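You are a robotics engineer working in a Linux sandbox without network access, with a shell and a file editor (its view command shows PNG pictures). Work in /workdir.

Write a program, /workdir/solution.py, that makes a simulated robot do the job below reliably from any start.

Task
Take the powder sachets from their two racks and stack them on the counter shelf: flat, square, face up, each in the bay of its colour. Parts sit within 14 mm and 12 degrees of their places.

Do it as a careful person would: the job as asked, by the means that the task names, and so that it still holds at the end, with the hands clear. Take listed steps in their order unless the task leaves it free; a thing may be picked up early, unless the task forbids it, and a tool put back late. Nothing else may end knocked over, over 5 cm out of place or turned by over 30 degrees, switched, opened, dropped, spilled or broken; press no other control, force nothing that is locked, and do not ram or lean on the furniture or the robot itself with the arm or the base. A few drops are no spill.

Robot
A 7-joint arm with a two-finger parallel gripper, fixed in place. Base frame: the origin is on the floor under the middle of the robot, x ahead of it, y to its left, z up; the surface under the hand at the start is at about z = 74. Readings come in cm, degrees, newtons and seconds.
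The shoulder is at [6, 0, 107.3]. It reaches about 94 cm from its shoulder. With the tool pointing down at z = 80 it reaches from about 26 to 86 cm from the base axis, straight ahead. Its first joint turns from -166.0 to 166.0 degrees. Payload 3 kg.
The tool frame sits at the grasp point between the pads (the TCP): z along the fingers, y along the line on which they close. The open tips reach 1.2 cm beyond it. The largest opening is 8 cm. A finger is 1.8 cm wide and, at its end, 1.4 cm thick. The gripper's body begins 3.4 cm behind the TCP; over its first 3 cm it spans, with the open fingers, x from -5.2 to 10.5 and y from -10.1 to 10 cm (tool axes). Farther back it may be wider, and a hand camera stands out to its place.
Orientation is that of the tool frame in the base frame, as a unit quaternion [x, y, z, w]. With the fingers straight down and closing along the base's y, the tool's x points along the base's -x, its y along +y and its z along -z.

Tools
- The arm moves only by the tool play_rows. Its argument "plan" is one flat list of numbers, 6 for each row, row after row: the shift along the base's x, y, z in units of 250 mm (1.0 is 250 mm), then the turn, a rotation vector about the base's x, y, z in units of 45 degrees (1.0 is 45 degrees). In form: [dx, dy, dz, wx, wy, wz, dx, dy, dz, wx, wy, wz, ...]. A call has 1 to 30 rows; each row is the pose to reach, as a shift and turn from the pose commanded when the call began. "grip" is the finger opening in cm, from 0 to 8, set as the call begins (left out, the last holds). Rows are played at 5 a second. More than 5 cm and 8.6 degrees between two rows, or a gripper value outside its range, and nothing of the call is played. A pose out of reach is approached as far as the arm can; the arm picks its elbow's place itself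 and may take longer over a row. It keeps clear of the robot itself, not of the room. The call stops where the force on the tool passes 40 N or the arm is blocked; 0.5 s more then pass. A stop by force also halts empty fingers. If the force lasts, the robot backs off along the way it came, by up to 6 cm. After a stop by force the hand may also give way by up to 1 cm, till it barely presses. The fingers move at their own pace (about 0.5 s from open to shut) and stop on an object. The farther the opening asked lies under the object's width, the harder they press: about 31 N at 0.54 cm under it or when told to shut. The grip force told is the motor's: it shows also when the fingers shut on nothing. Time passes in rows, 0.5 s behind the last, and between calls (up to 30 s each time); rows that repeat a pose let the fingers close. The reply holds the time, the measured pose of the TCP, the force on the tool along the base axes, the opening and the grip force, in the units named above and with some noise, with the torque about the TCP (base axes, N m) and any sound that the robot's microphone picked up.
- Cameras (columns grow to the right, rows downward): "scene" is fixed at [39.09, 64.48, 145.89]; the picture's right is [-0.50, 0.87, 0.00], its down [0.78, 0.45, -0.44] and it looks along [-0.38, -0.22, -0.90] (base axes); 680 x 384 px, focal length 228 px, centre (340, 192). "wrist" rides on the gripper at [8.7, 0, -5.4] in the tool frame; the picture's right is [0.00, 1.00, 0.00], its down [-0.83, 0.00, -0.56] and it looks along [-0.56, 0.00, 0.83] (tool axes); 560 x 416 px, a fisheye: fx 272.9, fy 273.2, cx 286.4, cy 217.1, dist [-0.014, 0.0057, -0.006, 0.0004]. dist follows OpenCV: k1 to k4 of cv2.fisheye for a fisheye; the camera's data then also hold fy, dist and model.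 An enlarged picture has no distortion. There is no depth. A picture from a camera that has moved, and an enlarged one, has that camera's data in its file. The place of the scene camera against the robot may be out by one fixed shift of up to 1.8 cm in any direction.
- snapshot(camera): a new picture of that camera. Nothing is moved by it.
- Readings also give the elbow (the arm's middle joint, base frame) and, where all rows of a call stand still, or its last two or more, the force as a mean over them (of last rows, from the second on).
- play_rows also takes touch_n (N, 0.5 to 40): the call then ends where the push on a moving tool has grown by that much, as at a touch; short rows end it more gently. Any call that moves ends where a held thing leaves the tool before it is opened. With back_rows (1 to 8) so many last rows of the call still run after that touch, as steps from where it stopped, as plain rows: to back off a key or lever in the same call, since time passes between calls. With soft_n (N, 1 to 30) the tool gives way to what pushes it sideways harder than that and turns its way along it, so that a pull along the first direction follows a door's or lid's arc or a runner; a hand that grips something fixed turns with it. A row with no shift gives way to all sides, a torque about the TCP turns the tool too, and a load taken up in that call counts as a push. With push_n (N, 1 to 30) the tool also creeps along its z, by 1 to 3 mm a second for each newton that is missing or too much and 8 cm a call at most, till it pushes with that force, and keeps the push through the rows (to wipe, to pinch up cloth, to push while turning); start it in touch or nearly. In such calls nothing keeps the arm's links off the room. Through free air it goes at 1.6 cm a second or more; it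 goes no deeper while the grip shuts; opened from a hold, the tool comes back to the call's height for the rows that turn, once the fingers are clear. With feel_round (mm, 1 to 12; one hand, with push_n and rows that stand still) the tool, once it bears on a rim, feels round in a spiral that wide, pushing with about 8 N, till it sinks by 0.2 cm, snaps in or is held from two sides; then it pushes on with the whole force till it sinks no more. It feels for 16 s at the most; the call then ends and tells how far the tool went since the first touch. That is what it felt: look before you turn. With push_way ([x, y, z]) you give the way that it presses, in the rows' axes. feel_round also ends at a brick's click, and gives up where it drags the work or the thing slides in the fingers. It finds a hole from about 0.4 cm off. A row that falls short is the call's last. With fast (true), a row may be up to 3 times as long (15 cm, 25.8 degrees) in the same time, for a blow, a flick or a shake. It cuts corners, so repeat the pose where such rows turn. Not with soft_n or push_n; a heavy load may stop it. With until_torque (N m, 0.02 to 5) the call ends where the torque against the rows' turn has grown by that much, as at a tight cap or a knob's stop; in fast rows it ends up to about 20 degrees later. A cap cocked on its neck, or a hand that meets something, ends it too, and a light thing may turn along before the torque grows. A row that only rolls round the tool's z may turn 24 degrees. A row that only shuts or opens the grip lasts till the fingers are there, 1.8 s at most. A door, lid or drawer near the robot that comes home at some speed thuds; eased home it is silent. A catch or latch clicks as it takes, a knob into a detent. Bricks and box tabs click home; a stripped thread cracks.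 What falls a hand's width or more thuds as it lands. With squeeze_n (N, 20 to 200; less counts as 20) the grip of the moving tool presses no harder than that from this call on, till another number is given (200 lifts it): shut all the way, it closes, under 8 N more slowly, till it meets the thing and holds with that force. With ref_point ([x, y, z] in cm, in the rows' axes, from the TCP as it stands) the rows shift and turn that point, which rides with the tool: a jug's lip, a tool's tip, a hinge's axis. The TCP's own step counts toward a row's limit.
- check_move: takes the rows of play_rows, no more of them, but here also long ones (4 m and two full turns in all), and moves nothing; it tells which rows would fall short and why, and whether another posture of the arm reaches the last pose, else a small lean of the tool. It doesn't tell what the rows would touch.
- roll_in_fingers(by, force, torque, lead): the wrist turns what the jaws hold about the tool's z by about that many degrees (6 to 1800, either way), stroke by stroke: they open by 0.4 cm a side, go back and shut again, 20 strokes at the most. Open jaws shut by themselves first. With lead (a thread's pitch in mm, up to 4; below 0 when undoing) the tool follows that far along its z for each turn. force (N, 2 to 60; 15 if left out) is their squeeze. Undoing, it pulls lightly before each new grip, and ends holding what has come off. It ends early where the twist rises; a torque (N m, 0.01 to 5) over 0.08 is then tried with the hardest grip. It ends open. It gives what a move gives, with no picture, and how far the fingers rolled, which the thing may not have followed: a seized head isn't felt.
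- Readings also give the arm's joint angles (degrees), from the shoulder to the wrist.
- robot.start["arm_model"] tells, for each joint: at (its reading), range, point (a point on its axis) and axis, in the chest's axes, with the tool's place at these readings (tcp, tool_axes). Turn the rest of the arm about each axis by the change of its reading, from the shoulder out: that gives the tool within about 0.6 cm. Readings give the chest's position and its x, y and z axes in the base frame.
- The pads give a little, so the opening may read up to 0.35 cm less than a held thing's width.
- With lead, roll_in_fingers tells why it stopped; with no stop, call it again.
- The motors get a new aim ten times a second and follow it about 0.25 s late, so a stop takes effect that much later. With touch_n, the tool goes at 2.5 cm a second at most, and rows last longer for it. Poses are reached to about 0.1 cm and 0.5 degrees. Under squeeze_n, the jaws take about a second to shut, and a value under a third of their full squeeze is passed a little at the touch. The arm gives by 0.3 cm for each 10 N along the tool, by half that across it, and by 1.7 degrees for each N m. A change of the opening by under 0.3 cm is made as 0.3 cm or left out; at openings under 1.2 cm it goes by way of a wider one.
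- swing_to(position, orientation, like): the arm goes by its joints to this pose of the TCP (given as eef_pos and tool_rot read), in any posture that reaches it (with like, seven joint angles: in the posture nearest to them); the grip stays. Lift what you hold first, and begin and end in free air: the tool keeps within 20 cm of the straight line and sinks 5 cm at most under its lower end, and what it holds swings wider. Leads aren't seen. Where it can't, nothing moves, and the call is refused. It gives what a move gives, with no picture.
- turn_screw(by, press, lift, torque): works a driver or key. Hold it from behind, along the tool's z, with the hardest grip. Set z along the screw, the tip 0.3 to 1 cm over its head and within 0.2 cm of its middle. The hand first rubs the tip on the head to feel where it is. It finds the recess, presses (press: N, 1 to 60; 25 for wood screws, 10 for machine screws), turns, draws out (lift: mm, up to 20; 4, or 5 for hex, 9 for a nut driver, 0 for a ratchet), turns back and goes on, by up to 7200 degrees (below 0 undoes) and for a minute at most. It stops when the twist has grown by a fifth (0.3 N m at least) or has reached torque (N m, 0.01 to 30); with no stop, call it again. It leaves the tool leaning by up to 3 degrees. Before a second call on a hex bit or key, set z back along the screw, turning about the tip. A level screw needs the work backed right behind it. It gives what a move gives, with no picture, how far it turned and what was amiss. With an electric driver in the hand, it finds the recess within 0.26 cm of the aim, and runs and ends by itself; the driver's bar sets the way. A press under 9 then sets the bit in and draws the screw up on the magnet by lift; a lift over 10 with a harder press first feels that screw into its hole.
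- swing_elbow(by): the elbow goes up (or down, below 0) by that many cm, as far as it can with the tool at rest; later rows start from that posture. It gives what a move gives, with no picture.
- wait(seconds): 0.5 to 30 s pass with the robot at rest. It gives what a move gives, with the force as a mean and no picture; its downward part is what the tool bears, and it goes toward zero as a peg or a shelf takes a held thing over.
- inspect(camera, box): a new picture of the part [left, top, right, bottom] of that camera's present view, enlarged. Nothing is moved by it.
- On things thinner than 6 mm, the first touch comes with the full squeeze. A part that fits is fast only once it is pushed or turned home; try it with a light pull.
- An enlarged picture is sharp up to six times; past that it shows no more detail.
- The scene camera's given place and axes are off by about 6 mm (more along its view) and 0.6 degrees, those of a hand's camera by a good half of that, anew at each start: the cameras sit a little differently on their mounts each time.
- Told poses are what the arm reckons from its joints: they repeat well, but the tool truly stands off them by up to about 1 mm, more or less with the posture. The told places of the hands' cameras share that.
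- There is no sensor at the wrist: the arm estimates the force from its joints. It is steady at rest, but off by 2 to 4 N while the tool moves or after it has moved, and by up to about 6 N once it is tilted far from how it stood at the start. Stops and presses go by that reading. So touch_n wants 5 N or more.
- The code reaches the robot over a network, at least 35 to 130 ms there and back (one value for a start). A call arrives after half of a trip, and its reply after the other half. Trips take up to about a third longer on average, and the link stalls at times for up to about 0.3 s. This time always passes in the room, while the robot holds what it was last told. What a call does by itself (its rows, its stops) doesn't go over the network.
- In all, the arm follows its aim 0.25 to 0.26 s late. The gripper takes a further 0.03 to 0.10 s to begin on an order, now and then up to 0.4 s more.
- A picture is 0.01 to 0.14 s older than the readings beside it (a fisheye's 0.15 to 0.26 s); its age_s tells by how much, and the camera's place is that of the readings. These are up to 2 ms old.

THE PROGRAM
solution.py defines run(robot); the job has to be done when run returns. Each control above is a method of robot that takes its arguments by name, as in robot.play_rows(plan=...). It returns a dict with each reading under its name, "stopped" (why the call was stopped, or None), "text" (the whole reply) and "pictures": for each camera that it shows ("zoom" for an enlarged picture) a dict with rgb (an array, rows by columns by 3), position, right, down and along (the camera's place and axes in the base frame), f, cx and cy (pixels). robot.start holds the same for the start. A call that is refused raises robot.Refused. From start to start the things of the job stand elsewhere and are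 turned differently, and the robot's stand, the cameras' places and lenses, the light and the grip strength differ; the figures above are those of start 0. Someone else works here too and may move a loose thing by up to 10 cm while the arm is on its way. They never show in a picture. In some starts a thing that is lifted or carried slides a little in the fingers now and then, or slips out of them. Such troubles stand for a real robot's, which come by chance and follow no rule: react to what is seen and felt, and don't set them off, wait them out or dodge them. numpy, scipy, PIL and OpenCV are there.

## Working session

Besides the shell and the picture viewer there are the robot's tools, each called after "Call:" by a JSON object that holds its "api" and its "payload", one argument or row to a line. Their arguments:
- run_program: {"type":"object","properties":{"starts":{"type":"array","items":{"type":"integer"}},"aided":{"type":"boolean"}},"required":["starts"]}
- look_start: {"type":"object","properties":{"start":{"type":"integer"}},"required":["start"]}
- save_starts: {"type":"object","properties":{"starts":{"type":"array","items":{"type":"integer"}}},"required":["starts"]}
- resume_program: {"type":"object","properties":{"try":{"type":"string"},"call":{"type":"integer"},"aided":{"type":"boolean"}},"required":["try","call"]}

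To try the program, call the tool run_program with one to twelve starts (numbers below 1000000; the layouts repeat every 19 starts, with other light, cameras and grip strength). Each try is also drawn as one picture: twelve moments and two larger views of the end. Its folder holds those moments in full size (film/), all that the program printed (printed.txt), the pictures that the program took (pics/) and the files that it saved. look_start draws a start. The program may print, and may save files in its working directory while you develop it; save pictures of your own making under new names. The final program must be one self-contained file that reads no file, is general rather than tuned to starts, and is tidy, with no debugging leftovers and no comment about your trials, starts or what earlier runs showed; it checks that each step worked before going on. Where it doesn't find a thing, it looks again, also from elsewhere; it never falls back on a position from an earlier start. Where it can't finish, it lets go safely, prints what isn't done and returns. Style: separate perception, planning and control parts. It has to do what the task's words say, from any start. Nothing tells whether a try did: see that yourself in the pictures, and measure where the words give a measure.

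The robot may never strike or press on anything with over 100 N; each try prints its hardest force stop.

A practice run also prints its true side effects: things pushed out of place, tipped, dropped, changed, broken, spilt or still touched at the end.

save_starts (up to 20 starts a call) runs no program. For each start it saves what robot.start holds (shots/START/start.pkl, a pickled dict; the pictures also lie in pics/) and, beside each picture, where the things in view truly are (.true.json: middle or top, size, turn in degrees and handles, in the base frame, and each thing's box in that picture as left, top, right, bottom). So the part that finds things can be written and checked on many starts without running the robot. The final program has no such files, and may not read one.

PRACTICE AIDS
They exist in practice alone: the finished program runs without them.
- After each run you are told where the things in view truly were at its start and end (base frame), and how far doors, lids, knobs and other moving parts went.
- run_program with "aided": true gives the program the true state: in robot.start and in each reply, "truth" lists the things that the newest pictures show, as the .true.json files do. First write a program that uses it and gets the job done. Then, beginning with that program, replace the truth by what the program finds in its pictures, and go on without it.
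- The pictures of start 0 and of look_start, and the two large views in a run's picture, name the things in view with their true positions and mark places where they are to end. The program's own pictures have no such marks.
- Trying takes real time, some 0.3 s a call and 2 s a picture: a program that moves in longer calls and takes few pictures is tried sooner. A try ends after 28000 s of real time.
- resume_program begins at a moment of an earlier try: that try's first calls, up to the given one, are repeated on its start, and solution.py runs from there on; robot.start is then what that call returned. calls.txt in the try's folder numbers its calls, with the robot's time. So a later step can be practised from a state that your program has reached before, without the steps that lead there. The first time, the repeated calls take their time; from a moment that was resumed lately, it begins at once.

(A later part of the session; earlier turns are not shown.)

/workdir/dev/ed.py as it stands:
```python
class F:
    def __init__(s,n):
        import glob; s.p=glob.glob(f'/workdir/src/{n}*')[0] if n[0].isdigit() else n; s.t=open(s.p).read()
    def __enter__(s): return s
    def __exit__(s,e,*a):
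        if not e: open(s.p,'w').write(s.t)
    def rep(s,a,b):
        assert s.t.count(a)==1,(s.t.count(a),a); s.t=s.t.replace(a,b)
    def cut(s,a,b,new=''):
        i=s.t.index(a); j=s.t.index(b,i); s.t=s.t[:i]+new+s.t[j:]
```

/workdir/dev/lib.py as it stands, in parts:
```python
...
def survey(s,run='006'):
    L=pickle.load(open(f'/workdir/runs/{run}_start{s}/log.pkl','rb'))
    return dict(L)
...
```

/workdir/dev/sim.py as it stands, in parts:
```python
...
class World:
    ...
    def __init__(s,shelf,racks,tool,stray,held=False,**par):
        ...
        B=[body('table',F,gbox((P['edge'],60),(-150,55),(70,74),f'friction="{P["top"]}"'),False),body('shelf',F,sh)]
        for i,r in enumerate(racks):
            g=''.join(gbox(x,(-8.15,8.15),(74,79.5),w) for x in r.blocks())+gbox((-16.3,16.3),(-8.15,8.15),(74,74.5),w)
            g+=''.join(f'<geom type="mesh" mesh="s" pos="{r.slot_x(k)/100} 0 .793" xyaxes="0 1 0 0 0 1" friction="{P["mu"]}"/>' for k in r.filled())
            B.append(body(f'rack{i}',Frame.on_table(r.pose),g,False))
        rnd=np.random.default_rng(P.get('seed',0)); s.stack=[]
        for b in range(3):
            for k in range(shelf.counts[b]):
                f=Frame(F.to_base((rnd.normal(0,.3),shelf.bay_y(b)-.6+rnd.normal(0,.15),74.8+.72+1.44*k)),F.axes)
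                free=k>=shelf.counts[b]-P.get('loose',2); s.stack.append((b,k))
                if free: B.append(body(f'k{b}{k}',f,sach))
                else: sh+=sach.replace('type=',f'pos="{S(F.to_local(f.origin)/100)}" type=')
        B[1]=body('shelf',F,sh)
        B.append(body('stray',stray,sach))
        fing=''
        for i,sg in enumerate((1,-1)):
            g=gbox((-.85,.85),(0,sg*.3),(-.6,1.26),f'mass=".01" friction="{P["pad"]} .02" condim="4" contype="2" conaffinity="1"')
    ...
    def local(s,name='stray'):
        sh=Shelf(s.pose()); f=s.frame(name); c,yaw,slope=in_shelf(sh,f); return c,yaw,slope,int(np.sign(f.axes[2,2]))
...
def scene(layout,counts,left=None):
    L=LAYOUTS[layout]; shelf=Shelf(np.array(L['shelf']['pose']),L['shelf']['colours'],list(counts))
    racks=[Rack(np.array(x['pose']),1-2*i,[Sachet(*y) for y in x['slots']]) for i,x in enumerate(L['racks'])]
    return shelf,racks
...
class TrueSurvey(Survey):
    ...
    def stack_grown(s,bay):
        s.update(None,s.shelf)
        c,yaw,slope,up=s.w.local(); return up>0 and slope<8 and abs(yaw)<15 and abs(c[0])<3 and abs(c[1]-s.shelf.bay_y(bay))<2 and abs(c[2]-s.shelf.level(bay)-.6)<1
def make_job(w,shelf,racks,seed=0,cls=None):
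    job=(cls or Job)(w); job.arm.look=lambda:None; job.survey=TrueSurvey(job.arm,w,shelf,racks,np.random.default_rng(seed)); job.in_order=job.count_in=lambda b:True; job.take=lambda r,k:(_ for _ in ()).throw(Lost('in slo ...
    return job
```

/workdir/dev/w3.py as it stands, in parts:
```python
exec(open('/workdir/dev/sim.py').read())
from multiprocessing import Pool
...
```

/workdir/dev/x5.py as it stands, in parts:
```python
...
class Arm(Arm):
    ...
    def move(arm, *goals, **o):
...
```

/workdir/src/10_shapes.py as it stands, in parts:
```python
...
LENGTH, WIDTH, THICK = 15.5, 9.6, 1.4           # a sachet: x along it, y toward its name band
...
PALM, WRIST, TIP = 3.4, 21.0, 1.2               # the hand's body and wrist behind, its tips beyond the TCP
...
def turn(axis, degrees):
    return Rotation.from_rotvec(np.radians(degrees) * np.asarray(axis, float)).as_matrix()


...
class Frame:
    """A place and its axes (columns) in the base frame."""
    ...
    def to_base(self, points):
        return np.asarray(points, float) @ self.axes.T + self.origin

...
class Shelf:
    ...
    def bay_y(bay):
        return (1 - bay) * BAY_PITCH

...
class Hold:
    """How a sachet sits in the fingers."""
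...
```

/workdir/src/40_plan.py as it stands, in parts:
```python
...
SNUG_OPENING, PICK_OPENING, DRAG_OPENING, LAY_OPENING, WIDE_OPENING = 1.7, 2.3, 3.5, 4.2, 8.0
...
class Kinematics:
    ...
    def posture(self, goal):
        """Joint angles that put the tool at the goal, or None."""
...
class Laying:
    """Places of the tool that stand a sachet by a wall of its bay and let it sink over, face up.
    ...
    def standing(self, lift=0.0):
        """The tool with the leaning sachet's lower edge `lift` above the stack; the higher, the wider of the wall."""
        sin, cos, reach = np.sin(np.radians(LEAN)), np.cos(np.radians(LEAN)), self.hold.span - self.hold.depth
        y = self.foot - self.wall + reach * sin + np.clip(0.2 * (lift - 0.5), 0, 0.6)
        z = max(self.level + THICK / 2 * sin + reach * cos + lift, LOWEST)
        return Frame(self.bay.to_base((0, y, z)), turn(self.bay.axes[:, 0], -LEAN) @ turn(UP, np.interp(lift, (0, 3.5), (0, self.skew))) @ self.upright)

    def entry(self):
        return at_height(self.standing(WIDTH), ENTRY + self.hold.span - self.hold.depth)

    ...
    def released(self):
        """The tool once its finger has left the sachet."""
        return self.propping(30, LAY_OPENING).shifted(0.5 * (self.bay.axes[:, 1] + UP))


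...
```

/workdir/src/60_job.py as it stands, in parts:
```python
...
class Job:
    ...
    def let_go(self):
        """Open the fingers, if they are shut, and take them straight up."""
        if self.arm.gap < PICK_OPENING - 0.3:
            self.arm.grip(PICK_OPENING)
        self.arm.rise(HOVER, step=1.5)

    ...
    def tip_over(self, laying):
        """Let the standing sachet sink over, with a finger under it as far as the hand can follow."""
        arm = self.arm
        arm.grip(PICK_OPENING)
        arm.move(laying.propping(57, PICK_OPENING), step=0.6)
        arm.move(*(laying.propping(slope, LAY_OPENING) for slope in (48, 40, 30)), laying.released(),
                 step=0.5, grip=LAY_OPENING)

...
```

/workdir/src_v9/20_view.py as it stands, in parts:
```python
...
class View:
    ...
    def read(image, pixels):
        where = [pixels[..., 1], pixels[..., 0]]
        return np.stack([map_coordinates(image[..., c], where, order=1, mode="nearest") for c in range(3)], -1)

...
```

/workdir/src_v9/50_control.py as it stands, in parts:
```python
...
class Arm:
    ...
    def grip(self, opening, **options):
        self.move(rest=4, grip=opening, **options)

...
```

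```bash
cd /workdir; python3 - <<'E'
exec(open('dev/ed.py').read())
with F('dev/sim.py') as f:
    f.rep("f=Frame(F.to_base((rnd.normal(0,.3),shelf.bay_y(b)","f=Frame(F.to_base((P['topx'] if 'topx' in P and b==1 and k==shelf.counts[b]-1 else rnd.normal(0,.3),shelf.bay_y(b)")
E
cat > dev/s10.py <<'E'
# short-edge laying: variants, and how far the sachet under it is shoved
exec(open('/workdir/dev/sim.py').read())
from multiprocessing import Pool
def one(a):
    k,topx,seed,(foot,pts)=a; globals()['SHORT_FOOT']=foot; rnd=np.random.default_rng(seed); span=LENGTH
    shelf,racks=scene(0,(1,k,1)); hold=Hold(1,span,1.0,0.,1.0); L=Laying(shelf,1,hold); T=L.entry()
    d=1.0+rnd.uniform(-.7,.6); off=rnd.normal(0,.25); rot=turn((0,1,0),rnd.normal(0,1))
    st=Frame(T.to_base(rot@(off,0,span/2-d)),T.axes@rot@np.array([[0,1,0],[0,0,1],[1,0,0]]))
    w=World(shelf,racks,T,st,held=True,nokin=1,mu=rnd.uniform(.27,.4),seed=seed,loose=2,topx=topx); job=make_job(w,shelf,racks,seed); arm=job.arm
    w.q=KIN.posture(T); arm.move(L.standing(3.5),step=2.); arm.move(L.standing(.5-hold.doubt),step=.25,touch_n=6)
    if not pts: job.tip_over(L)
    else:
        at=lambda y,z,o:Frame(L.bay.to_base((0,y-L.wall-o/2,max(L.level+z+TIP,82))),L.upright)
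        arm.grip(PICK_OPENING); arm.move(*[at(y,z,4.2) for y,z in pts],L.released(),step=.5,grip=4.2)
    job.let_go(); c,yaw,slope,up=w.local(); u=w.local(f'k1{k-1}')[0][0]-topx if k else 0
    return job.survey.stack_grown(1),u,c[0]
if __name__=='__main__':
  with Pool(2) as p:
    for var in eval(sys.argv[1]):
        out=[]
        for topx in (-2.5,-.75,.4):
            R=np.array(p.map(one,[(k,topx,10*k+s,var) for k in (1,2,4,5) for s in range(2)])); out.append(f'ok {R[:,0].sum():.0f}/8 shove {R[:,1].min():.1f} x {R[:,2].min():.1f}..{R[:,2].max():.1f}')
        print(var,*out,sep=' | ',flush=True)
E
export OMP_NUM_THREADS=1 OPENBLAS_NUM_THREADS=1; time timeout 570 python3 dev/s10.py "[(4.3,None),(5,[(12.7,11.8),(13.8,7)]),(6,[(13.5,11.8),(13.8,7)]),(6,[(12.5,12.3),(13.8,7)]),(7,[(13.8,12.3),(13.8,7)])]"
```

```text
(4.3, None) | ok 8/8 shove -1.1 x -0.1..0.7 | ok 7/8 shove -0.2 x -3.6..0.6 | ok 7/8 shove -0.1 x -3.2..0.6
(5, [(12.7, 11.8), (13.8, 7)]) | ok 8/8 shove -0.7 x -0.1..0.6 | ok 7/8 shove -0.1 x -3.1..0.4 | ok 7/8 shove -0.1 x -3.0..0.5
(6, [(13.5, 11.8), (13.8, 7)]) | ok 8/8 shove -0.5 x -0.3..0.6 | ok 7/8 shove -0.1 x -3.7..0.4 | ok 7/8 shove -0.1 x -3.3..0.5
(6, [(12.5, 12.3), (13.8, 7)]) | ok 8/8 shove -1.2 x -1.3..0.6 | ok 8/8 shove -0.3 x -3.0..0.5 | ok 8/8 shove -0.0 x -2.9..0.4
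(7, [(13.8, 12.3), (13.8, 7)]) | ok 7/8 shove -0.8 x -3.5..0.5 | ok 7/8 shove -0.0 x -3.1..0.5 | ok 7/8 shove -0.1 x -3.7..0.7
real	1m1.191s
user	1m56.330s
sys	0m0.251s
```

```bash
cd /workdir && ls && ls src dev && wc -l src/* && cat dev/build.sh && cat dev/ed.py
```

```text
MUJOCO_LOG.TXT
dev
pics
runs
shots
solution.py
src
src_v1
src_v2
src_v3
src_v4
src_v5
src_v6
src_v7
src_v8
src_v9
start0
dev:
acc.py
base.py
build.sh
cam.py
drops.py
e1.py
e2.py
e3.py
e4.py
e5.py
ed.py
f2.sh
fails.sh
falls.py
h1.py
h2.py
h3.py
h4.py
h5.py
h6.py
h7.py
harness.py
k1.py
k2.py
kin.py
last.sh
layouts.pkl
lib.py
mkres.py
mkset.py
mont.py
p1.py
p2.py
realdrops.pkl
res.sh
s1.py
s10.py
s2.py
s3.py
s4.py
s5.py
s6.py
s7.py
s8.py
s9.py
shelves.pkl
sim.py
sum.sh
v1.py
v10.py
v2.py
v3.py
v4.py
v5.py
v6.py
v7.py
v8.py
v9.py
w1.py
w2.py
w3.py
x1.py
x2.py
x3.py
x4.py
x5.py
x6.py
y1.py
y10.py
y11.py
y12.py
y2.py
y3.py
y4.py
y5.py
y6.py
y7.py
y8.py
y9.py
z1.py
z2.py
z3.py
z4.py
z5.py
z6.py

src:
00_head.py
10_shapes.py
20_view.py
30_read.py
35_stray.py
40_plan.py
50_control.py
60_job.py
   18 src/00_head.py
  286 src/10_shapes.py
  231 src/20_view.py
  116 src/30_read.py
  112 src/35_stray.py
  327 src/40_plan.py
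   97 src/50_control.py
  449 src/60_job.py
 1636 total
#!/bin/sh
cd /workdir; cat src/*.py > solution.py; [ "$1" = final ] || cat dev/harness.py $1 >> solution.py; python3 -c "import solution"
class F:
    def __init__(s,n):
        import glob; s.p=glob.glob(f'/workdir/src/{n}*')[0] if n[0].isdigit() else n; s.t=open(s.p).read()
    def __enter__(s): return s
    def __exit__(s,e,*a):
        if not e: open(s.p,'w').write(s.t)
    def rep(s,a,b):
        assert s.t.count(a)==1,(s.t.count(a),a); s.t=s.t.replace(a,b)
    def cut(s,a,b,new=''):
        i=s.t.index(a); j=s.t.index(b,i); s.t=s.t[:i]+new+s.t[j:]
```

```bash
cd /workdir && cat src/00_head* src/10_shapes* src/20_view*
```

```text
"""Stack the powder sachets from their two racks in the bays of the counter shelf.

A sachet is wider than the gripper opens, so it is pinched by its faces at the
top edge, stood on its lower edge beside one wall of its bay, and then tipped
over with a finger under it until it lies face up.

Parts: shapes, perception, planning, control, the job.  Units: cm, degrees, N.
"""
from contextlib import suppress
from dataclasses import dataclass, field, replace
from itertools import chain, islice, product, takewhile

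import cv2
import numpy as np
from scipy.ndimage import map_coordinates, uniform_filter1d
from scipy.optimize import least_squares
from scipy.spatial.transform import Rotation

# =============================================================================
# Shapes
# =============================================================================

TABLE = 74.0
UP = np.array([0.0, 0.0, 1.0])
BOTH = np.array([-1.0, 1.0])
COLOURS = ("orange", "purple", "green")
SIDES = {1: "left", -1: "right"}

LENGTH, WIDTH, THICK = 15.5, 9.6, 1.4           # a sachet: x along it, y toward its name band
BEVEL = 2.3                                     # over which it thins out toward a short edge
BAND_HALF, BAND_NEAR, BAND_FAR = 6.8, 1.8, 4.15
LAYER = 1.45                                    # what each sachet adds to a stack

SLOTS, PITCH, SLOT_WIDTH = 9, 3.5, 1.7          # a rack: x runs along its slots' row
RACK_HALF, BLOCK_HALF = 16.3, 8.15
RACK_FLOOR, RACK_TOP = 74.5, 79.5
SACHET_TOP = RACK_FLOOR + WIDTH

BAYS, BAY_PITCH, WALL = 3, 12.0, 0.6            # the shelf: x runs from lip to back wall
BAY_DEEP, BAY_WIDE = 8.6, 5.7                   # half the inside of a bay
SHELF_FLOOR, LIP_TOP, WALL_TOP, BACK_TOP = 74.8, 76.5, 84.3, 85.0
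WALL_KNEE = 1.7                                 # where the dividers' slope ends
LABEL_HALF, LABEL_LOW, LABEL_HIGH = 4.5, 81.0, 84.0
BRINK = -21.8                                   # the counter's front edge, in the shelf's frame
STAND_HALF = (17.5, 22.5)                       # the plate under the robot, which is as high as the counter

PALM, WRIST, TIP = 3.4, 21.0, 1.2               # the hand's body and wrist behind, its tips beyond the TCP
FINGER_HALF, FINGER_THICK = 0.9, 1.4
PINCH = 2.0                                     # how far under a sachet's top edge the TCP takes it


def turn(axis, degrees):
    return Rotation.from_rotvec(np.radians(degrees) * np.asarray(axis, float)).as_matrix()


def wrap(degrees):
    return (degrees + 180.0) % 360.0 - 180.0


def angle_of(cosine):
    return np.degrees(np.arccos(np.clip(cosine, -1, 1)))


def apart(pose, other):
    """Whether two poses on the table (x, y, yaw) differ by more than the errors of seeing them."""
    return np.hypot(*(pose - other)[:2]) > 1.5 or abs(wrap(pose[2] - other[2])) > 4.0


@dataclass
class Frame:
    """A place and its axes (columns) in the base frame."""
    origin: np.ndarray
    axes: np.ndarray

    @staticmethod
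    def on_table(pose):
        """The frame of a thing that stands at (x, y, yaw); heights stay absolute."""
        return Frame(np.array([pose[0], pose[1], 0.0]), turn(UP, pose[2]))

    def to_base(self, points):
        return np.asarray(points, float) @ self.axes.T + self.origin

    def to_local(self, points):
        return (np.asarray(points, float) - self.origin) @ self.axes

    def place(self, solids):
        """Solids given in this frame, in the base frame."""
        normals = [solid[:, :3] @ self.axes.T for solid in solids]
        return [np.c_[normal, solid[:, 3] + normal @ self.origin] for normal, solid in zip(normals, solids)]

    def shifted(self, shift):
        return Frame(self.origin + shift, self.axes)

    def turn_to(self, other):
        return Rotation.from_matrix(other.axes @ self.axes.T).as_rotvec(degrees=True)

    def toward(self, other, share):
        """The frame at that share of the straight way to the other."""
        return Frame(self.origin + share * (other.origin - self.origin), turn(self.turn_to(other), share) @ self.axes)


def box(x, y, z):
    """A solid as six half-spaces (normal, offset), from its three ranges."""
    return np.array([[-1, 0, 0, -min(x)], [1, 0, 0, max(x)], [0, -1, 0, -min(y)],
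                     [0, 1, 0, max(y)], [0, 0, -1, -min(z)], [0, 0, 1, max(z)]], float)


def grid(*ranges):
    return np.stack(np.meshgrid(*ranges, indexing="ij"), -1)


def along_edges(edges, spacing):
    """Sample points on line segments, with the direction of the segment at each."""
    points, tangents = [], []
    for a, b in np.array(edges, float):
        length = np.linalg.norm(b - a)
        count = max(2, int(length / spacing))
        points.append(a + np.outer((np.arange(count) + 0.5) / count, b - a))
        tangents.append(np.tile((b - a) / length, (count, 1)))
    return np.vstack(points), np.vstack(tangents)


@dataclass
class Sachet:
    colour: str
    facing: int         # its printed face looks along (+1) or against (-1) the rack's x
    shift: float = 0.0  # along its slot


UNREAD = Sachet("unread", 0)


@dataclass
class Rack:
    pose: np.ndarray    # x, y, yaw
    side: int           # left (+1) or right (-1) of the shelf
    slots: list = field(default_factory=lambda: [UNREAD] * SLOTS)
    drawn: float = 0.0  # how far the robot has drawn it in
    BRIGHT_TOPS, LEAST_OUTLINE = False, 0.4
    PERIOD = (PITCH, 0.0, 0.0)

    def __str__(self):
        return f"the {SIDES[self.side]} rack"

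    def filled(self):
        return [slot for slot, sachet in enumerate(self.slots) if sachet]

    def known(self):
        return [slot for slot in self.filled() if self.slots[slot] is not UNREAD]

    @staticmethod
    def slot_x(slot):
        return (slot - (SLOTS - 1) / 2) * PITCH

    @staticmethod
    def tints():
        """The range of its colours' distances from the table's grey."""
        return 0.25, np.inf

    def blocks(self):
        sides = [self.slot_x(k) + s * SLOT_WIDTH / 2 for k in range(SLOTS) for s in (-1, 1)]
        return np.reshape([-RACK_HALF] + sides + [RACK_HALF], (-1, 2))

    def solids(self):
        solids = [box(x, (-BLOCK_HALF, BLOCK_HALF), (TABLE, RACK_TOP)) for x in self.blocks()]
        solids.append(box((-RACK_HALF, RACK_HALF), (-BLOCK_HALF, BLOCK_HALF), (TABLE, RACK_FLOOR)))
        return solids + [self.content(slot) for slot in self.filled()]

    def content(self, slot):
        return box(self.slot_x(slot) + 0.5 * BOTH, LENGTH / 2 * BOTH, (RACK_FLOOR, SACHET_TOP))

    def patches(self, colour):
        """The solids that show that colour's hue, and how strongly."""
        wood = [(box(RACK_HALF * BOTH, BLOCK_HALF * BOTH, (TABLE, RACK_TOP)), 0.35 * (colour == "orange"))]
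        return wood + [(self.content(slot), 0.5) for slot in self.filled() if self.slots[slot].colour == colour]

    def edges(self):
        y, z = BLOCK_HALF, RACK_TOP
        sides = [((x, -y, z), (x, y, z)) for x in self.blocks().ravel()]
        ends = [((a + 0.2, s * y, z), (b - 0.2, s * y, z)) for a, b in self.blocks() for s in (-1, 1)]
        feet = [((-RACK_HALF, s * y, TABLE), (RACK_HALF, s * y, TABLE)) for s in (-1, 1)]
        return along_edges(sides + ends + ends + feet, 0.8)

    def outline(self):
        corners = list(grid((-RACK_HALF, RACK_HALF), (-BLOCK_HALF, BLOCK_HALF), (TABLE, RACK_TOP)).reshape(-1, 3))
        corners += [(self.slot_x(k), s * LENGTH / 2, SACHET_TOP) for k in self.filled() for s in (-1, 1)]
        return np.array(corners)


@dataclass
class Shelf:
    pose: np.ndarray
    colours: list = field(default_factory=list)
    counts: list = field(default_factory=lambda: [0] * BAYS)
    tops: list = field(default_factory=lambda: [np.zeros(3)] * BAYS)    # poses of the top sachets in their bays
    margin: float = 0.5                                                 # taken round a stack's sachets
    BRIGHT_TOPS, LEAST_OUTLINE = True, 0.15
    PERIOD = (0.0, BAY_PITCH, 0.0)

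    def __str__(self):
        return "the shelf"

    @staticmethod
    def bay_y(bay):
        return (1 - bay) * BAY_PITCH

    @staticmethod
    def bay_at(y):
        return int(np.clip(np.rint(1 - y / BAY_PITCH), 0, BAYS - 1))

    def tints(self):
        return 0.06, np.inf if any(self.counts) else 0.3

    def level(self, bay):
        return SHELF_FLOOR + LAYER * self.counts[bay]

    def solids(self):
        deep, wide = BAY_DEEP + WALL, 1.5 * BAY_PITCH + WALL / 2
        solids = [box((-deep, deep), (-wide, wide), (TABLE, SHELF_FLOOR)),
                  box((-deep, -BAY_DEEP), (-wide, wide), (TABLE, LIP_TOP)),
                  box((BAY_DEEP, deep), (-wide, wide), (TABLE, BACK_TOP))]
        slope = np.array([LIP_TOP - WALL_TOP, 0, WALL_KNEE + BAY_DEEP])
        slope /= np.linalg.norm(slope)
        for y in BAY_PITCH * np.arange(-1.5, 2):
            divider = box((-BAY_DEEP, BAY_DEEP), (y - WALL / 2, y + WALL / 2), (TABLE, WALL_TOP))
            solids.append(np.vstack([divider, np.append(slope, slope @ (WALL_KNEE, 0, WALL_TOP))]))
        return solids + [self.stack(bay) for bay in range(BAYS)]

    def stack(self, bay):
        x, y = (size / 2 + self.margin for size in (LENGTH, WIDTH))
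        normal = np.array([THICK / 2, 0, BEVEL]) / np.hypot(THICK / 2, BEVEL)
        offset = normal @ (LENGTH / 2 - BEVEL + self.margin, 0, self.level(bay))
        bevels = [np.append(normal * (side, 1, 1), offset) for side in BOTH]
        return np.vstack([box(x * BOTH, self.bay_y(bay) + y * BOTH, (TABLE, self.level(bay))), *bevels])

    def patches(self, colour):
        """The solids that show that colour's hue, and how strongly."""
        bay = self.colours.index(colour)
        y, heights = self.bay_y(bay), (TABLE, self.level(bay))
        label = box((BAY_DEEP, BAY_DEEP + WALL), y + LABEL_HALF * BOTH, (LABEL_LOW, LABEL_HIGH))
        top, band = Frame.on_table(self.tops[bay] + (0, y, 0)).place(
            [box(LENGTH / 2 * BOTH, WIDTH / 2 * BOTH, heights), box(BAND_HALF * BOTH, (BAND_NEAR, BAND_FAR), heights)])
        return [(label, 1.0)] + ([(self.stack(bay), 0.45), (top, 0.7), (band, 0.1)] if self.counts[bay] else [])

    def edges(self):
        """The rims of the walls' tops, each running with its top on the left."""
        deep, wide = BAY_DEEP + WALL, 1.5 * BAY_PITCH + WALL / 2
        edges = [((x, -s * wide, z), (x, s * wide, z)) for x, z, s in
                 ((-deep, LIP_TOP, -1), (-BAY_DEEP, LIP_TOP, 1), (BAY_DEEP, BACK_TOP, -1), (deep, BACK_TOP, 1))]
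        for y in BAY_PITCH * np.arange(-1.5, 2):
            for s in (-1, 1):
                side = y - s * WALL / 2
                line = [(-BAY_DEEP, side, LIP_TOP), (WALL_KNEE, side, WALL_TOP), (BAY_DEEP, side, WALL_TOP)][::s]
                edges += [line[:2], line[1:]]
        return along_edges(edges, 0.7)

    def outline(self):
        deep, wide = BAY_DEEP + WALL, 1.5 * BAY_PITCH + WALL / 2
        profile = ((-deep, TABLE), (-deep, LIP_TOP), (WALL_KNEE, WALL_TOP), (deep, BACK_TOP), (deep, TABLE))
        return np.array([(x, y, z) for x, z in profile for y in (-wide, wide)])


@dataclass
class Beyond:
    """Room behind the shelf or outside a rack, where other things may stand."""
    pose: np.ndarray
    solid: np.ndarray

    @staticmethod
    def all_round(shelf, racks):
        slope = np.array([-0.77, 0.0, 0.64])
        behind = np.vstack([box((0, 60), 60 * BOTH, (TABLE, 101)), np.append(slope, slope @ (14, 0, TABLE))])
        outside = [Beyond(rack.pose, box(40 * BOTH, (12 * rack.side, 60 * rack.side), (TABLE, 98))) for rack in racks]
        return [Beyond(shelf.pose, behind), *outside]

    def solids(self):
        return [self.solid]

    @staticmethod
    def patches(colour):
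        return []


@dataclass
class Hold:
    """How a sachet sits in the fingers."""
    face: int               # its printed face looks along (+1) or against (-1) the tool's y
    span: float = WIDTH     # from the held edge to the far one
    depth: float = PINCH    # of the TCP under the held edge
    offset: float = 0.0     # of its middle along the tool's x
    doubt: float = 0.0      # by how much the depth may be greater


def solids_of(things):
    return [solid for thing in things for solid in Frame.on_table(thing.pose).place(thing.solids())]


def hand_solids(opening):
    """The hand as its own camera sees it, in the tool frame."""
    fingers = [box((-1.3, 1.3), (s * (opening / 2 - 0.2), s * (opening / 2 + 3.0)), (-4, TIP + 0.2)) for s in (-1, 1)]
    return fingers + [box((-3.2, 3.2), (-11, 11), (-12, -PALM + 0.3))]



# =============================================================================
# Perception
# =============================================================================

SURE = 0.55     # the support from which a fitted pose is believed


def first_hit(eye, points, solids):
    """The share of the way from the eye to each of the points that is free of the convex solids."""
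    rays = points - eye
    free = np.ones(rays.shape[:-1])
    for solid in solids:
        room = solid[:, 3] - 0.04 - solid[:, :3] @ eye
        rate = rays @ solid[:, :3].T
        rate[np.abs(rate) < 1e-9] = 1e-9
        cut = room / rate
        enter = np.where(rate < 0, cut, 0).max(-1).clip(0)
        free = np.where(enter < np.where(rate > 0, cut, 1).min(-1), np.minimum(free, enter), free)
    return free


class View:
    """A picture of the hand camera.  `mount` is the camera's error: turn (rad) and shift."""

    def __init__(self, picture, tool, hand, mount):
        self.rgb = np.asarray(picture["rgb"], np.float32)
        self.log = np.log(cv2.GaussianBlur(self.rgb, (0, 0), 0.8) + 12.0)
        self.focal = np.array([picture["f"], picture.get("fy", picture["f"])])
        self.centre = np.array([picture["cx"], picture["cy"]])
        self.dist = picture["dist"]
        self.told = Frame(np.array(picture["position"], float),
                          np.array([picture["right"], picture["down"], picture["along"]], float).T)
        self.tool, self.hand = tool, hand
        chroma = -np.diff(self.log, axis=-1)
        plain = chroma[(np.abs(chroma - (0.06, 0.15)) < 0.25).all(-1) & (self.rgb.min(-1) > 40)]
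        self.grey = np.percentile(plain, 25, axis=0) if len(plain) > 1000 else np.array([0.05, 0.1])
        self.remount(mount)

    def remount(self, mount):
        self.camera = Frame(self.told.to_base(mount[3:]), self.told.axes @ Rotation.from_rotvec(mount[:3]).as_matrix())

    def project(self, points):
        local = self.camera.to_local(points)
        radius = np.hypot(local[..., 0], local[..., 1]) + 1e-9
        angle = np.arctan2(radius, local[..., 2])
        bent = angle * np.polyval([*self.dist[::-1], 1.0], np.minimum(angle, 1.3) ** 2)
        return self.centre + self.focal * local[..., :2] * (bent / radius)[..., None]

    def sees(self, points, things=()):
        """Which points are inside the picture and not behind the hand or one of the things."""
        pixels = self.project(points)
        seen = (pixels > 3).all(-1) & (pixels < np.array(self.rgb.shape[1::-1]) - 4).all(-1)
        seen &= np.linalg.norm((pixels - self.centre) / self.focal, axis=-1) < 1.0
        seen[seen] = first_hit(self.camera.origin, points[seen], self.tool.place(self.hand) + solids_of(things)) == 1
        return seen

    @staticmethod
    def read(image, pixels):
        where = [pixels[..., 1], pixels[..., 0]]
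        return np.stack([map_coordinates(image[..., c], where, order=1, mode="nearest") for c in range(3)], -1)

    def colours(self, points):
        """Brightness (a logarithm) and chroma (red to green, green to blue, against grey) at the points."""
        log = self.read(self.log, self.project(points))
        return log.max(-1), -np.diff(log, axis=-1) - self.grey


class EdgeMatch:
    """The edge strength across each visible edge point of a thing, at its assumed pose."""
    STEP = 0.5

    def __init__(self, view, thing, others, reach):
        frame = Frame.on_table(thing.pose)
        local, tangents = thing.edges()
        seen = view.sees(frame.to_base(local), [thing, *others])
        self.view, self.local = view, local[seen]
        points = frame.to_base(self.local)
        self.pixels = view.project(points)
        along = view.project(frame.to_base(self.local + 0.05 * tangents[seen])) - self.pixels
        along /= np.linalg.norm(along, axis=1, keepdims=True) + 1e-9
        self.normals = along[:, ::-1] * (1, -1)
        self.slopes = np.stack([(self.offsets(thing.pose + step) / 0.02) for step in 0.02 * np.eye(3)], -1)
        span = np.abs(self.slopes) @ reach
        self.half = int((min(span.max(initial=0), 60) + 6) / self.STEP)
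        across = self.STEP * np.arange(-self.half, self.half + 1)
        line = self.pixels[:, None] + across[:, None] * self.normals[:, None]
        colour = np.mean([view.read(view.log, line + k * along[:, None]) for k in (-2, 0, 2)], 0)
        gradient = np.gradient(colour, self.STEP, axis=1)
        self.strength = np.linalg.norm(gradient, axis=-1)
        if thing.BRIGHT_TOPS:
            self.strength *= gradient.sum(-1) > -0.3 * self.strength

    def offsets(self, pose):
        """How far the edges move in the picture, across themselves, if the thing is at `pose`."""
        moved = self.view.project(Frame.on_table(pose).to_base(self.local))
        return ((moved - self.pixels) * self.normals).sum(-1)

    def best_shift(self, reach):
        """The change of pose, within reach, that lays the most edges onto edges of the picture."""
        capped = self.strength / (self.strength + 0.06)
        sharp = capped - uniform_filter1d(capped, 17, axis=1)
        shifts = grid(*[np.arange(-r, r + 1e-6, s) for r, s in zip(reach, (0.15, 0.15, 0.6))]).reshape(-1, 3)
        score = np.zeros(len(shifts))
        for profile, slope in zip(sharp, self.slopes):
            index = np.rint(shifts @ slope / self.STEP).astype(int) + self.half
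            score += profile[np.clip(index, 0, 2 * self.half)]
        return shifts[score.argmax()]

    def lock(self, window):
        """Take for each point the strongest edge within `window` pixels."""
        width = int(window / self.STEP)
        part = self.strength[:, self.half - width:self.half + width + 1]
        best = part.argmax(1)
        inner = np.clip(best, 1, 2 * width - 1)
        left, peak, right = (part[np.arange(len(part)), inner + k] for k in (-1, 0, 1))
        fine = 0.5 * (right - left) / np.maximum(2 * peak - left - right, 1e-6)
        self.found = (inner - width + np.clip(fine, -1, 1)) * self.STEP
        self.weight = (best == inner) * (peak > 0.02) * peak / (peak + 0.05)
        return self

    def misfit(self, pose):
        return self.weight * (self.offsets(pose) - self.found)

    def support(self, pose):
        """The share of the edge points that have an edge of the picture right under them."""
        hits = (self.weight > 0) & (np.abs(self.offsets(pose) - self.found) < 1.0)
        return hits.sum() / max(len(hits), 80)


def fit_edges(view, thing, others):
    """Move the thing's pose onto its edges in the picture; gives the support for the new pose."""
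    reach = (1.5, 1.5, 4.2)
    thing.pose = thing.pose + EdgeMatch(view, thing, others, reach).best_shift(reach)
    for window in (3.0, 2.5):
        match, prior = EdgeMatch(view, thing, others, np.zeros(3)).lock(window), thing.pose
        thing.pose = least_squares(lambda pose: np.append(match.misfit(pose), pose - prior), prior,
                                   loss="cauchy", f_scale=0.4, diff_step=1e-6).x
    return match.support(thing.pose)


def calibrate(views, shelf):
    """Find the hand camera's mounting error, and the shelf's pose, from views all round it."""
    spread = np.array([0.006] * 3 + [0.3] * 3)
    guess = np.append(np.zeros(6), shelf.pose)

    def misfit(values):
        for view in views:
            view.remount(values[:6])
        return np.concatenate([match.misfit(values[6:]) for match in matches] + [values[:6] / spread])

    for reach, window in ((1.5, 5.5), (0.9, 5.5), (0.6, 4.0), (0, 4.0), (0, 2.5), (0, 2.5)):
        matches = []
        for view in views:
            shelf.pose = guess[6:]
            if reach:
                within = reach * np.array([1.0, 1.0, 2.0])
                shelf.pose = shelf.pose + EdgeMatch(view, shelf, (), within).best_shift(within)
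            matches.append(EdgeMatch(view, shelf, (), np.zeros(3)).lock(window))
        guess = least_squares(misfit, guess, loss="soft_l1", f_scale=0.4, x_scale=np.append(spread, (1, 1, 3))).x
        misfit(guess)
    shelf.pose = guess[6:]
    return guess[:6], min(match.support(shelf.pose) for match in matches)


def silhouette(view, thing):
    """The thing's outline, cast from the camera onto the level of the racks' tops."""
    rays = Frame.on_table(thing.pose).to_base(thing.outline()) - view.camera.origin
    cast = view.camera.origin + rays * (RACK_TOP - view.camera.origin[2]) / rays[:, 2:]
    return cv2.convexHull(cast[:, :2].astype(np.float32))[:, 0]


def outline_matches(view, thing, others, radius, yaws):
    """Poses near the thing's at which its outline encloses tint and is ringed by grey, best first."""
    cell, span = 0.5, 30.0
    steps = np.arange(-radius - span, radius + span + cell / 2, cell)
    points = grid(thing.pose[0] + steps, thing.pose[1] + steps, [RACK_TOP])[:, :, 0]
    tint = np.linalg.norm(view.colours(points)[1], axis=-1)
    least, most = thing.tints()
    evidence = np.clip(np.minimum(2 * (tint / least - 1), 4 * (1 - tint / most)), -1, 1) * view.sees(points)
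    evidence = np.ascontiguousarray(evidence.T, np.float32)
    for other in others:
        cv2.fillConvexPoly(evidence, np.int32(np.rint((silhouette(view, other) - points[0, 0, :2]) / cell)), 0.0)
    found = []
    for yaw in yaws:
        inside = np.zeros((int(2 * span / cell) + 1,) * 2, np.float32)
        outline = silhouette(view, replace(thing, pose=np.append(thing.pose[:2], yaw)))
        cv2.fillConvexPoly(inside, np.int32(np.rint((outline - thing.pose[:2] + span) / cell)), 1.0)
        ring = cv2.dilate(inside, np.ones((7, 7))) - inside
        score = cv2.matchTemplate(evidence, inside / inside.sum() - 0.5 * ring / ring.sum(), cv2.TM_CCORR)
        for _ in range(3):
            _, best, _, where = cv2.minMaxLoc(score)
            found.append((best, np.append(thing.pose[:2] + np.array(where) * cell - radius, yaw)))
            cv2.circle(score, where, int(12 / cell), -9.0, -1)
    return sorted(found, key=lambda match: -match[0])


def best_fit(view, thing, others, poses):
    """Fit the thing's edges from each of the poses; gives the support and pose of the fit whose outline matches too."""
    found = [(0.0, 0.0, thing.pose)]
    for pose in poses:
        guess = replace(thing, pose=pose)
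        support = fit_edges(view, guess, others)
        outline = outline_matches(view, guess, others, 0.0, guess.pose[2:])[0][0]
        if outline > thing.LEAST_OUTLINE:
            found.append((support + outline, support, guess.pose))
    return max(found, key=lambda match: match[0])[1:]


def search(view, thing, others, radius, swing):
    """Look for the thing within `radius` and `swing` of its pose; gives the support and the pose found."""
    seeds, poses = [], []
    for score, pose in outline_matches(view, thing, others, radius, thing.pose[2] + np.arange(-swing, swing + 1, 5.0)):
        if score > 0.3 and all(np.hypot(*(pose - old)[:2]) > 8 or abs(pose[2] - old[2]) > 20 for old in seeds):
            seeds.append(pose)
    for pose in seeds[:4]:
        for near in (6.0, 2.0):
            yaws = pose[2] + near * np.arange(-2, 2.1, 0.4)
            pose = outline_matches(view, replace(thing, pose=pose), others, near, yaws)[0][1]
        poses += [pose + k * turn(UP, pose[2]) @ thing.PERIOD for k in (-1, 0, 1)]
    return best_fit(view, thing, others, poses)


def track(view, thing, others):
    """The pose of a thing that was seen before, or None if the view doesn't show it plainly."""
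    outlined = outline_matches(view, thing, others, 11.0, thing.pose[2:])[0][1]
    support, pose = best_fit(view, thing, others, [thing.pose, outlined])
    if support < SURE or apart(pose, thing.pose):
        support, pose = search(view, thing, others, 13.0, 35.0)
    return pose if support > SURE else None
```

```bash
cd /workdir && cat src/30_read* src/35_stray*
```

```text
HUES = np.array([(0.693, 0.721), (0.668, -0.744), (-0.164, 0.986)])     # of COLOURS, as directions of chroma


def colour_votes(view, points):
    """For each colour, the share of the points that clearly have its hue."""
    chroma = view.colours(points.reshape(-1, 3))[1]
    along = chroma @ HUES.T
    clear = along.max(1) > 0.35
    return np.bincount(along.argmax(1)[clear], minlength=len(COLOURS)) / max(len(chroma), 1)


def lettering(view, points, seen):
    """The contrast along rows of points 1 mm apart: high on the name band, low on a sachet's back."""
    brightness = view.read(view.log, view.project(points)).mean(-1)
    detail = brightness - uniform_filter1d(brightness, 21, axis=-1)
    return np.sqrt(np.mean(detail[seen] ** 2))


def read_bays(view, shelf):
    """The colour of each bay's label, or None unless all three are plain to see."""
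    colours = []
    for bay in range(BAYS):
        label = grid([BAY_DEEP], shelf.bay_y(bay) + np.linspace(-0.8, 0.8, 15) * LABEL_HALF,
                     np.linspace(LABEL_LOW + 0.6, LABEL_HIGH - 0.6, 4))
        votes = colour_votes(view, Frame.on_table(shelf.pose).to_base(label))
        colours.append(COLOURS[votes.argmax()] if votes.max() > 0.6 else None)
    return colours if set(colours) == set(COLOURS) else None


def read_slot(view, rack, slot):
    """Votes for the colour of the sachet in the slot, and a vote (-1 to 1) for its facing."""
    frame, x = Frame.on_table(rack.pose), rack.slot_x(slot)
    aside = frame.to_local(view.camera.origin)[0] - x
    top = grid([x], np.arange(-7.4, 7.5, 0.2), SACHET_TOP - np.arange(0, 0.35, 0.1))
    ends = grid([x], np.outer([-1, 1], np.arange(6.6, 7.6, 0.15)).ravel(), SACHET_TOP - np.arange(0.2, 2, 0.15))
    seams = frame.to_base(np.vstack([top.reshape(-1, 3), ends.reshape(-1, 3)]))
    votes = colour_votes(view, seams[view.sees(seams)])
    band = grid([x + 0.52 * np.sign(aside)], np.arange(-4.5, 4.5, 0.1), SACHET_TOP - np.arange(1.3, 2.8, 0.15))
    band = frame.to_base(band[0].swapaxes(0, 1))
    seen = view.sees(band, [rack])
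    if abs(aside) < 5 or seen.mean() < 0.8:
        return votes, 0.0
    return votes, np.sign(aside) * np.clip((lettering(view, band, seen) - 0.085) / 0.03, -1, 1)


def read_slots(view, rack):
    return [read_slot(view, rack, slot) for slot in range(SLOTS)]


def judge_slots(readings):
    """What each slot holds, by the votes of several views; UNREAD where they don't make it plain."""
    sachets = []
    for slot in zip(*readings):
        votes, facing = (np.sum(column, 0) for column in zip(*slot))
        plain = abs(facing) > 0.8 and np.diff(np.sort(votes))[-1] > 0.65
        sachets.append(Sachet(COLOURS[votes.argmax()], int(np.sign(facing))) if plain else UNREAD)
    return sachets


def slot_filled(view, rack, slot):
    """Whether a slot, seen from above, shows the print and folds of a sachet rather than bare wood."""
    frame = Frame.on_table(rack.pose)
    side = np.sign(frame.to_local(view.camera.origin)[1])
    strip = grid(rack.slot_x(slot) + np.arange(-0.7, 0.71, 0.1), side * np.arange(-2.5, 6.5, 0.1), [SACHET_TOP - 2])
    log = view.read(view.log, view.project(frame.to_base(strip[:, :, 0])))
    detail = np.sqrt(np.mean((log - uniform_filter1d(log, 31, axis=1)) ** 2, axis=(1, 2)))
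    return detail.max() + np.sqrt(np.diff(log, axis=-1).var(1).sum(-1)).max() > 0.23


def pinched_right(view, colour):
    """Whether the fingers are on a seam of that colour, with the rack's side where it should be from there."""
    seam = view.tool.to_base(grid(np.arange(3.5, 7, 0.05), np.arange(-0.25, 0.26, 0.05), [-PINCH]))
    side = grid(BLOCK_HALF + np.array([-1.0, 1.0]), [-2, -1.75, -1.5, 1.5, 1.75, 2], [view.tool.origin[2] - RACK_TOP])
    wood, counter = np.linalg.norm(view.colours(view.tool.to_base(side[:, :, 0]))[1], axis=-1).mean(1)
    return colour_votes(view, seam)[COLOURS.index(colour)] > 0.08 and wood > counter + 0.1


def match_band(views, shelf, bay, level):
    """How well, and at which pose in the bay, the colourless name band of a sachet lying on `level` fits."""
    cell, slack = 0.1, 30
    xs, ys = (cell * np.arange(-half - slack, half + slack + 1) for half in np.rint([LENGTH, WIDTH] / np.array(2 * cell)))
    x, y = np.meshgrid(np.abs(xs[slack:-slack]), ys[slack:-slack], indexing="ij")
    band = (x < BAND_HALF) & (y > BAND_NEAR) & (y < BAND_FAR)
    ring = (x < BAND_HALF + 0.6) & (y > BAND_NEAR - 0.5) & (y < BAND_FAR + 0.4) & ~band
    weight = np.where(x > BAND_HALF - 0.6, 3.0, 1.0)
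    pattern = weight * ring / weight[ring].sum() - weight * band / weight[band].sum()
    points = grid(xs, ys, [level + 0.75 * THICK])[:, :, 0]
    hue, found = HUES[COLOURS.index(shelf.colours[bay])], []
    for yaw in np.add.outer((0, 180), np.arange(-15, 15.1, 1.5)).ravel():
        in_bay = Frame.on_table(shelf.pose).to_base(Frame.on_table((0, shelf.bay_y(bay), yaw)).to_base(points))
        tint = np.mean([np.clip(4 * view.colours(in_bay)[1] @ hue - 0.8, 0, 1) for view in views], 0)
        score = cv2.matchTemplate(np.float32(tint), np.float32(pattern), cv2.TM_CCORR)
        shift = cell * (np.array(np.unravel_index(score.argmax(), score.shape)) - slack)
        found.append((score.max(), np.append(turn(UP, yaw)[:2, :2] @ shift, yaw)))
    return max(found, key=lambda match: match[0])


def read_top(view, shelf, bay):
    """The pose in its bay of the top sachet, or None unless it has the bay's colour and lies flat and face up."""
    level = shelf.level(bay) - LAYER
    score, pose = match_band([view], shelf, bay, level)
    raised = match_band([view], shelf, bay, level + 2 * LAYER)[0]
    return pose if score > max(0.55, raised) else None


def stack_grown(views, shelf, bay):
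    """Whether one more sachet than counted lies face up in a bay, by the parallax between opposite views."""
    counted, grown = (match_band(views, shelf, bay, shelf.level(bay) - k * LAYER)[0] for k in (1.4, 0.4))
    return grown > max(0.55, counted)


def floor_bare(view, shelf, bay):
    floor = grid(np.arange(-7, 7.1, 0.5), shelf.bay_y(bay) + np.arange(-4.5, 4.6, 0.5), [SHELF_FLOOR])
    return colour_votes(view, Frame.on_table(shelf.pose).to_base(floor)).sum() < 0.04


FAINT, WEAK, LIKELY, PLAIN = 0.04, 0.1, 0.25, 0.8       # scores of a stray's fit


class Relief:
    """The heights at which the rays from an eye to the table's points first meet one of the things."""
    CELL, SPAN = 0.3, 48.0

    def __init__(self, eye, things):
        self.eye, self.corner = eye, eye[:2] - self.SPAN
        steps = np.arange(0, 2 * self.SPAN, self.CELL)
        self.table = grid(self.corner[0] + steps, self.corner[1] + steps, [TABLE])[:, :, 0]
        self.height = self.hit_height(solids_of(things))

    @staticmethod
    def from_above(spot, things):
        return Relief(np.append(spot[:2], 1e4), things)

    def hit_height(self, solids):
        return self.eye[2] + first_hit(self.eye, self.table, solids) * (TABLE - self.eye[2])

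    def cells(self, points):
        rays = points - self.eye
        cast = self.eye[:2] + rays[..., :2] * (TABLE - self.eye[2]) / rays[..., 2:]
        index = np.clip(np.rint((cast - self.corner) / self.CELL).astype(int), 0, len(self.table) - 1)
        return index[..., 0], index[..., 1]

    def drop_off(self, pose):
        """Take away the ground before the counter on which a shelf stands at this pose, but for the robot's stand."""
        before = Frame.on_table(pose).to_local(self.table)[..., 0] < BRINK
        bare = (np.abs(self.table[..., :2]) > STAND_HALF).any(-1) & (self.height < TABLE + 0.1)
        self.height[before & bare] = TABLE - WIDTH

    def clearance(self, points):
        return points[..., 2] - self.height[self.cells(points)]


class HueMap(Relief):
    """How strongly a view shows a colour's hue, and how far that is from what the known things would show."""

    def __init__(self, view, things, colour):
        super().__init__(view.camera.origin, things)
        along = view.colours(self.table)[1] @ HUES.T
        shown = np.clip(along.max(-1), 0, 1) * (along.argmax(-1) == COLOURS.index(colour))
        expected = np.zeros_like(shown)
        for thing in things:
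            for solid, hue in thing.patches(colour):
                expected[self.hit_height(Frame.on_table(thing.pose).place([solid])) > np.maximum(self.height - 0.2, TABLE)] = hue
        self.shown, self.surprise = (cv2.GaussianBlur(image, (0, 0), 1.3) for image in (shown, (shown - expected) ** 2 - shown ** 2))
        self.height[~view.sees(self.table)] = np.inf
        self.height[[0, -1]] = self.height[:, [0, -1]] = np.inf

    def gain(self, points, hues):
        """How much better the view is explained if the points have these hues."""
        cells = self.cells(points)
        return (self.surprise[cells] + hues * (2 * self.shown[cells] - hues)) * (points[..., 2] > self.height[cells] - 0.3)


def sachet_print():
    """Points all over a sachet, and the strength of its hue there on its face and on its back."""
    points = grid(np.linspace(-1, 1, 33)[1::2] * LENGTH / 2, np.linspace(-1, 1, 21)[1::2] * WIDTH / 2, [0.0]).reshape(-1, 3)
    x, y, _ = points.T

    def within(half_x, low_y, high_y):
        return np.clip(half_x - np.abs(x) + 0.5, 0, 1) * np.clip(np.minimum(y - low_y, high_y - y) + 0.5, 0, 1)

    face = 0.8 - 0.2 * within(BAND_HALF, -3.8, BAND_NEAR) - 0.8 * within(BAND_HALF, BAND_NEAR, BAND_FAR)
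    return points, face, 0.8 - 0.52 * within(6.3, -3.2, 3.2)


def explained(maps, relief, props, centres, axes):
    """How much of the views' colour a sachet explains in each of these poses.

    It is less where the sachet is inside something, floats, or stands above all the `props` near it.
    """
    local, face, back = sachet_print()
    points = centres[:, None] + local @ axes.swapaxes(1, 2)
    clearance = relief.clearance(points) - 0.4 * THICK * axes[:, 2:, 2] ** 8
    loft = centres[:, 2] - props[relief.cells(centres)]
    score = 1.2 * clearance.clip(-1, 0).mean(1) - 0.2 * ((clearance.min(1) - 1.5).clip(0) + (loft - 1.5).clip(0))
    for hue_map in maps:
        rays = hue_map.eye - centres
        distance = np.linalg.norm(rays, axis=1)
        facing = (rays * axes[:, :, 2]).sum(1) / distance
        area = (np.abs(facing) + 0.045) * (42.5 / distance) ** 2
        surface = points + (0.25 * THICK * np.sign(facing)[:, None] * axes[:, :, 2])[:, None]
        score += area * hue_map.gain(surface, np.where(facing[:, None] > 0, face, back)).mean(1)
    return score


def fit_stray(maps, relief):
    """The score and frame (z out of its face) of the sachet that best explains the maps, by a random search."""
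    x, y, _ = relief.eye
    props = cv2.dilate(relief.height, cv2.getStructuringElement(cv2.MORPH_ELLIPSE, (37, 37)))
    spots = grid(x + np.arange(-30, 31), y + np.arange(-30, 31), np.arange(TABLE + 0.7, 92)).reshape(-1, 3)
    gains = [np.mean([hue_map.gain(spots, hue) for hue_map in maps], 0) for hue in (0.28, 0.7)]
    chance = np.max(gains, 0).clip(1e-3) ** 2 * (relief.clearance(spots) < WIDTH)
    random = np.random.default_rng(0)
    centres = random.choice(spots, 4096, p=chance / chance.sum()) + random.normal(0, 1.5, (4096, 3))
    turns = Rotation.random(4096, random)
    flips = Rotation.from_rotvec(np.pi * np.vstack([np.eye(3), np.zeros((12, 3))]))
    scores = explained(maps, relief, props, centres, turns.as_matrix())
    for step, kept in zip(np.geomspace(2.0, 0.12, 36), np.geomspace(300, 2, 36).astype(int)):
        parents = np.argsort(-scores)[:kept].repeat(1500 // kept)
        noise = step * random.normal(size=(len(parents), 6)) * random.random((len(parents), 1))
        centres = centres[parents] + noise[:, :3]
        turns = Rotation.from_rotvec(noise[:, 3:] / 5) * turns[parents] * flips[random.integers(15, size=len(parents))]
        scores = explained(maps, relief, props, centres, turns.as_matrix()).reshape(kept, -1)
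        scores = np.where(scores == scores.max(1, keepdims=True), scores, -9).ravel()
    best = scores.argmax()
    return scores[best], Frame(centres[best], turns[best].as_matrix())
```

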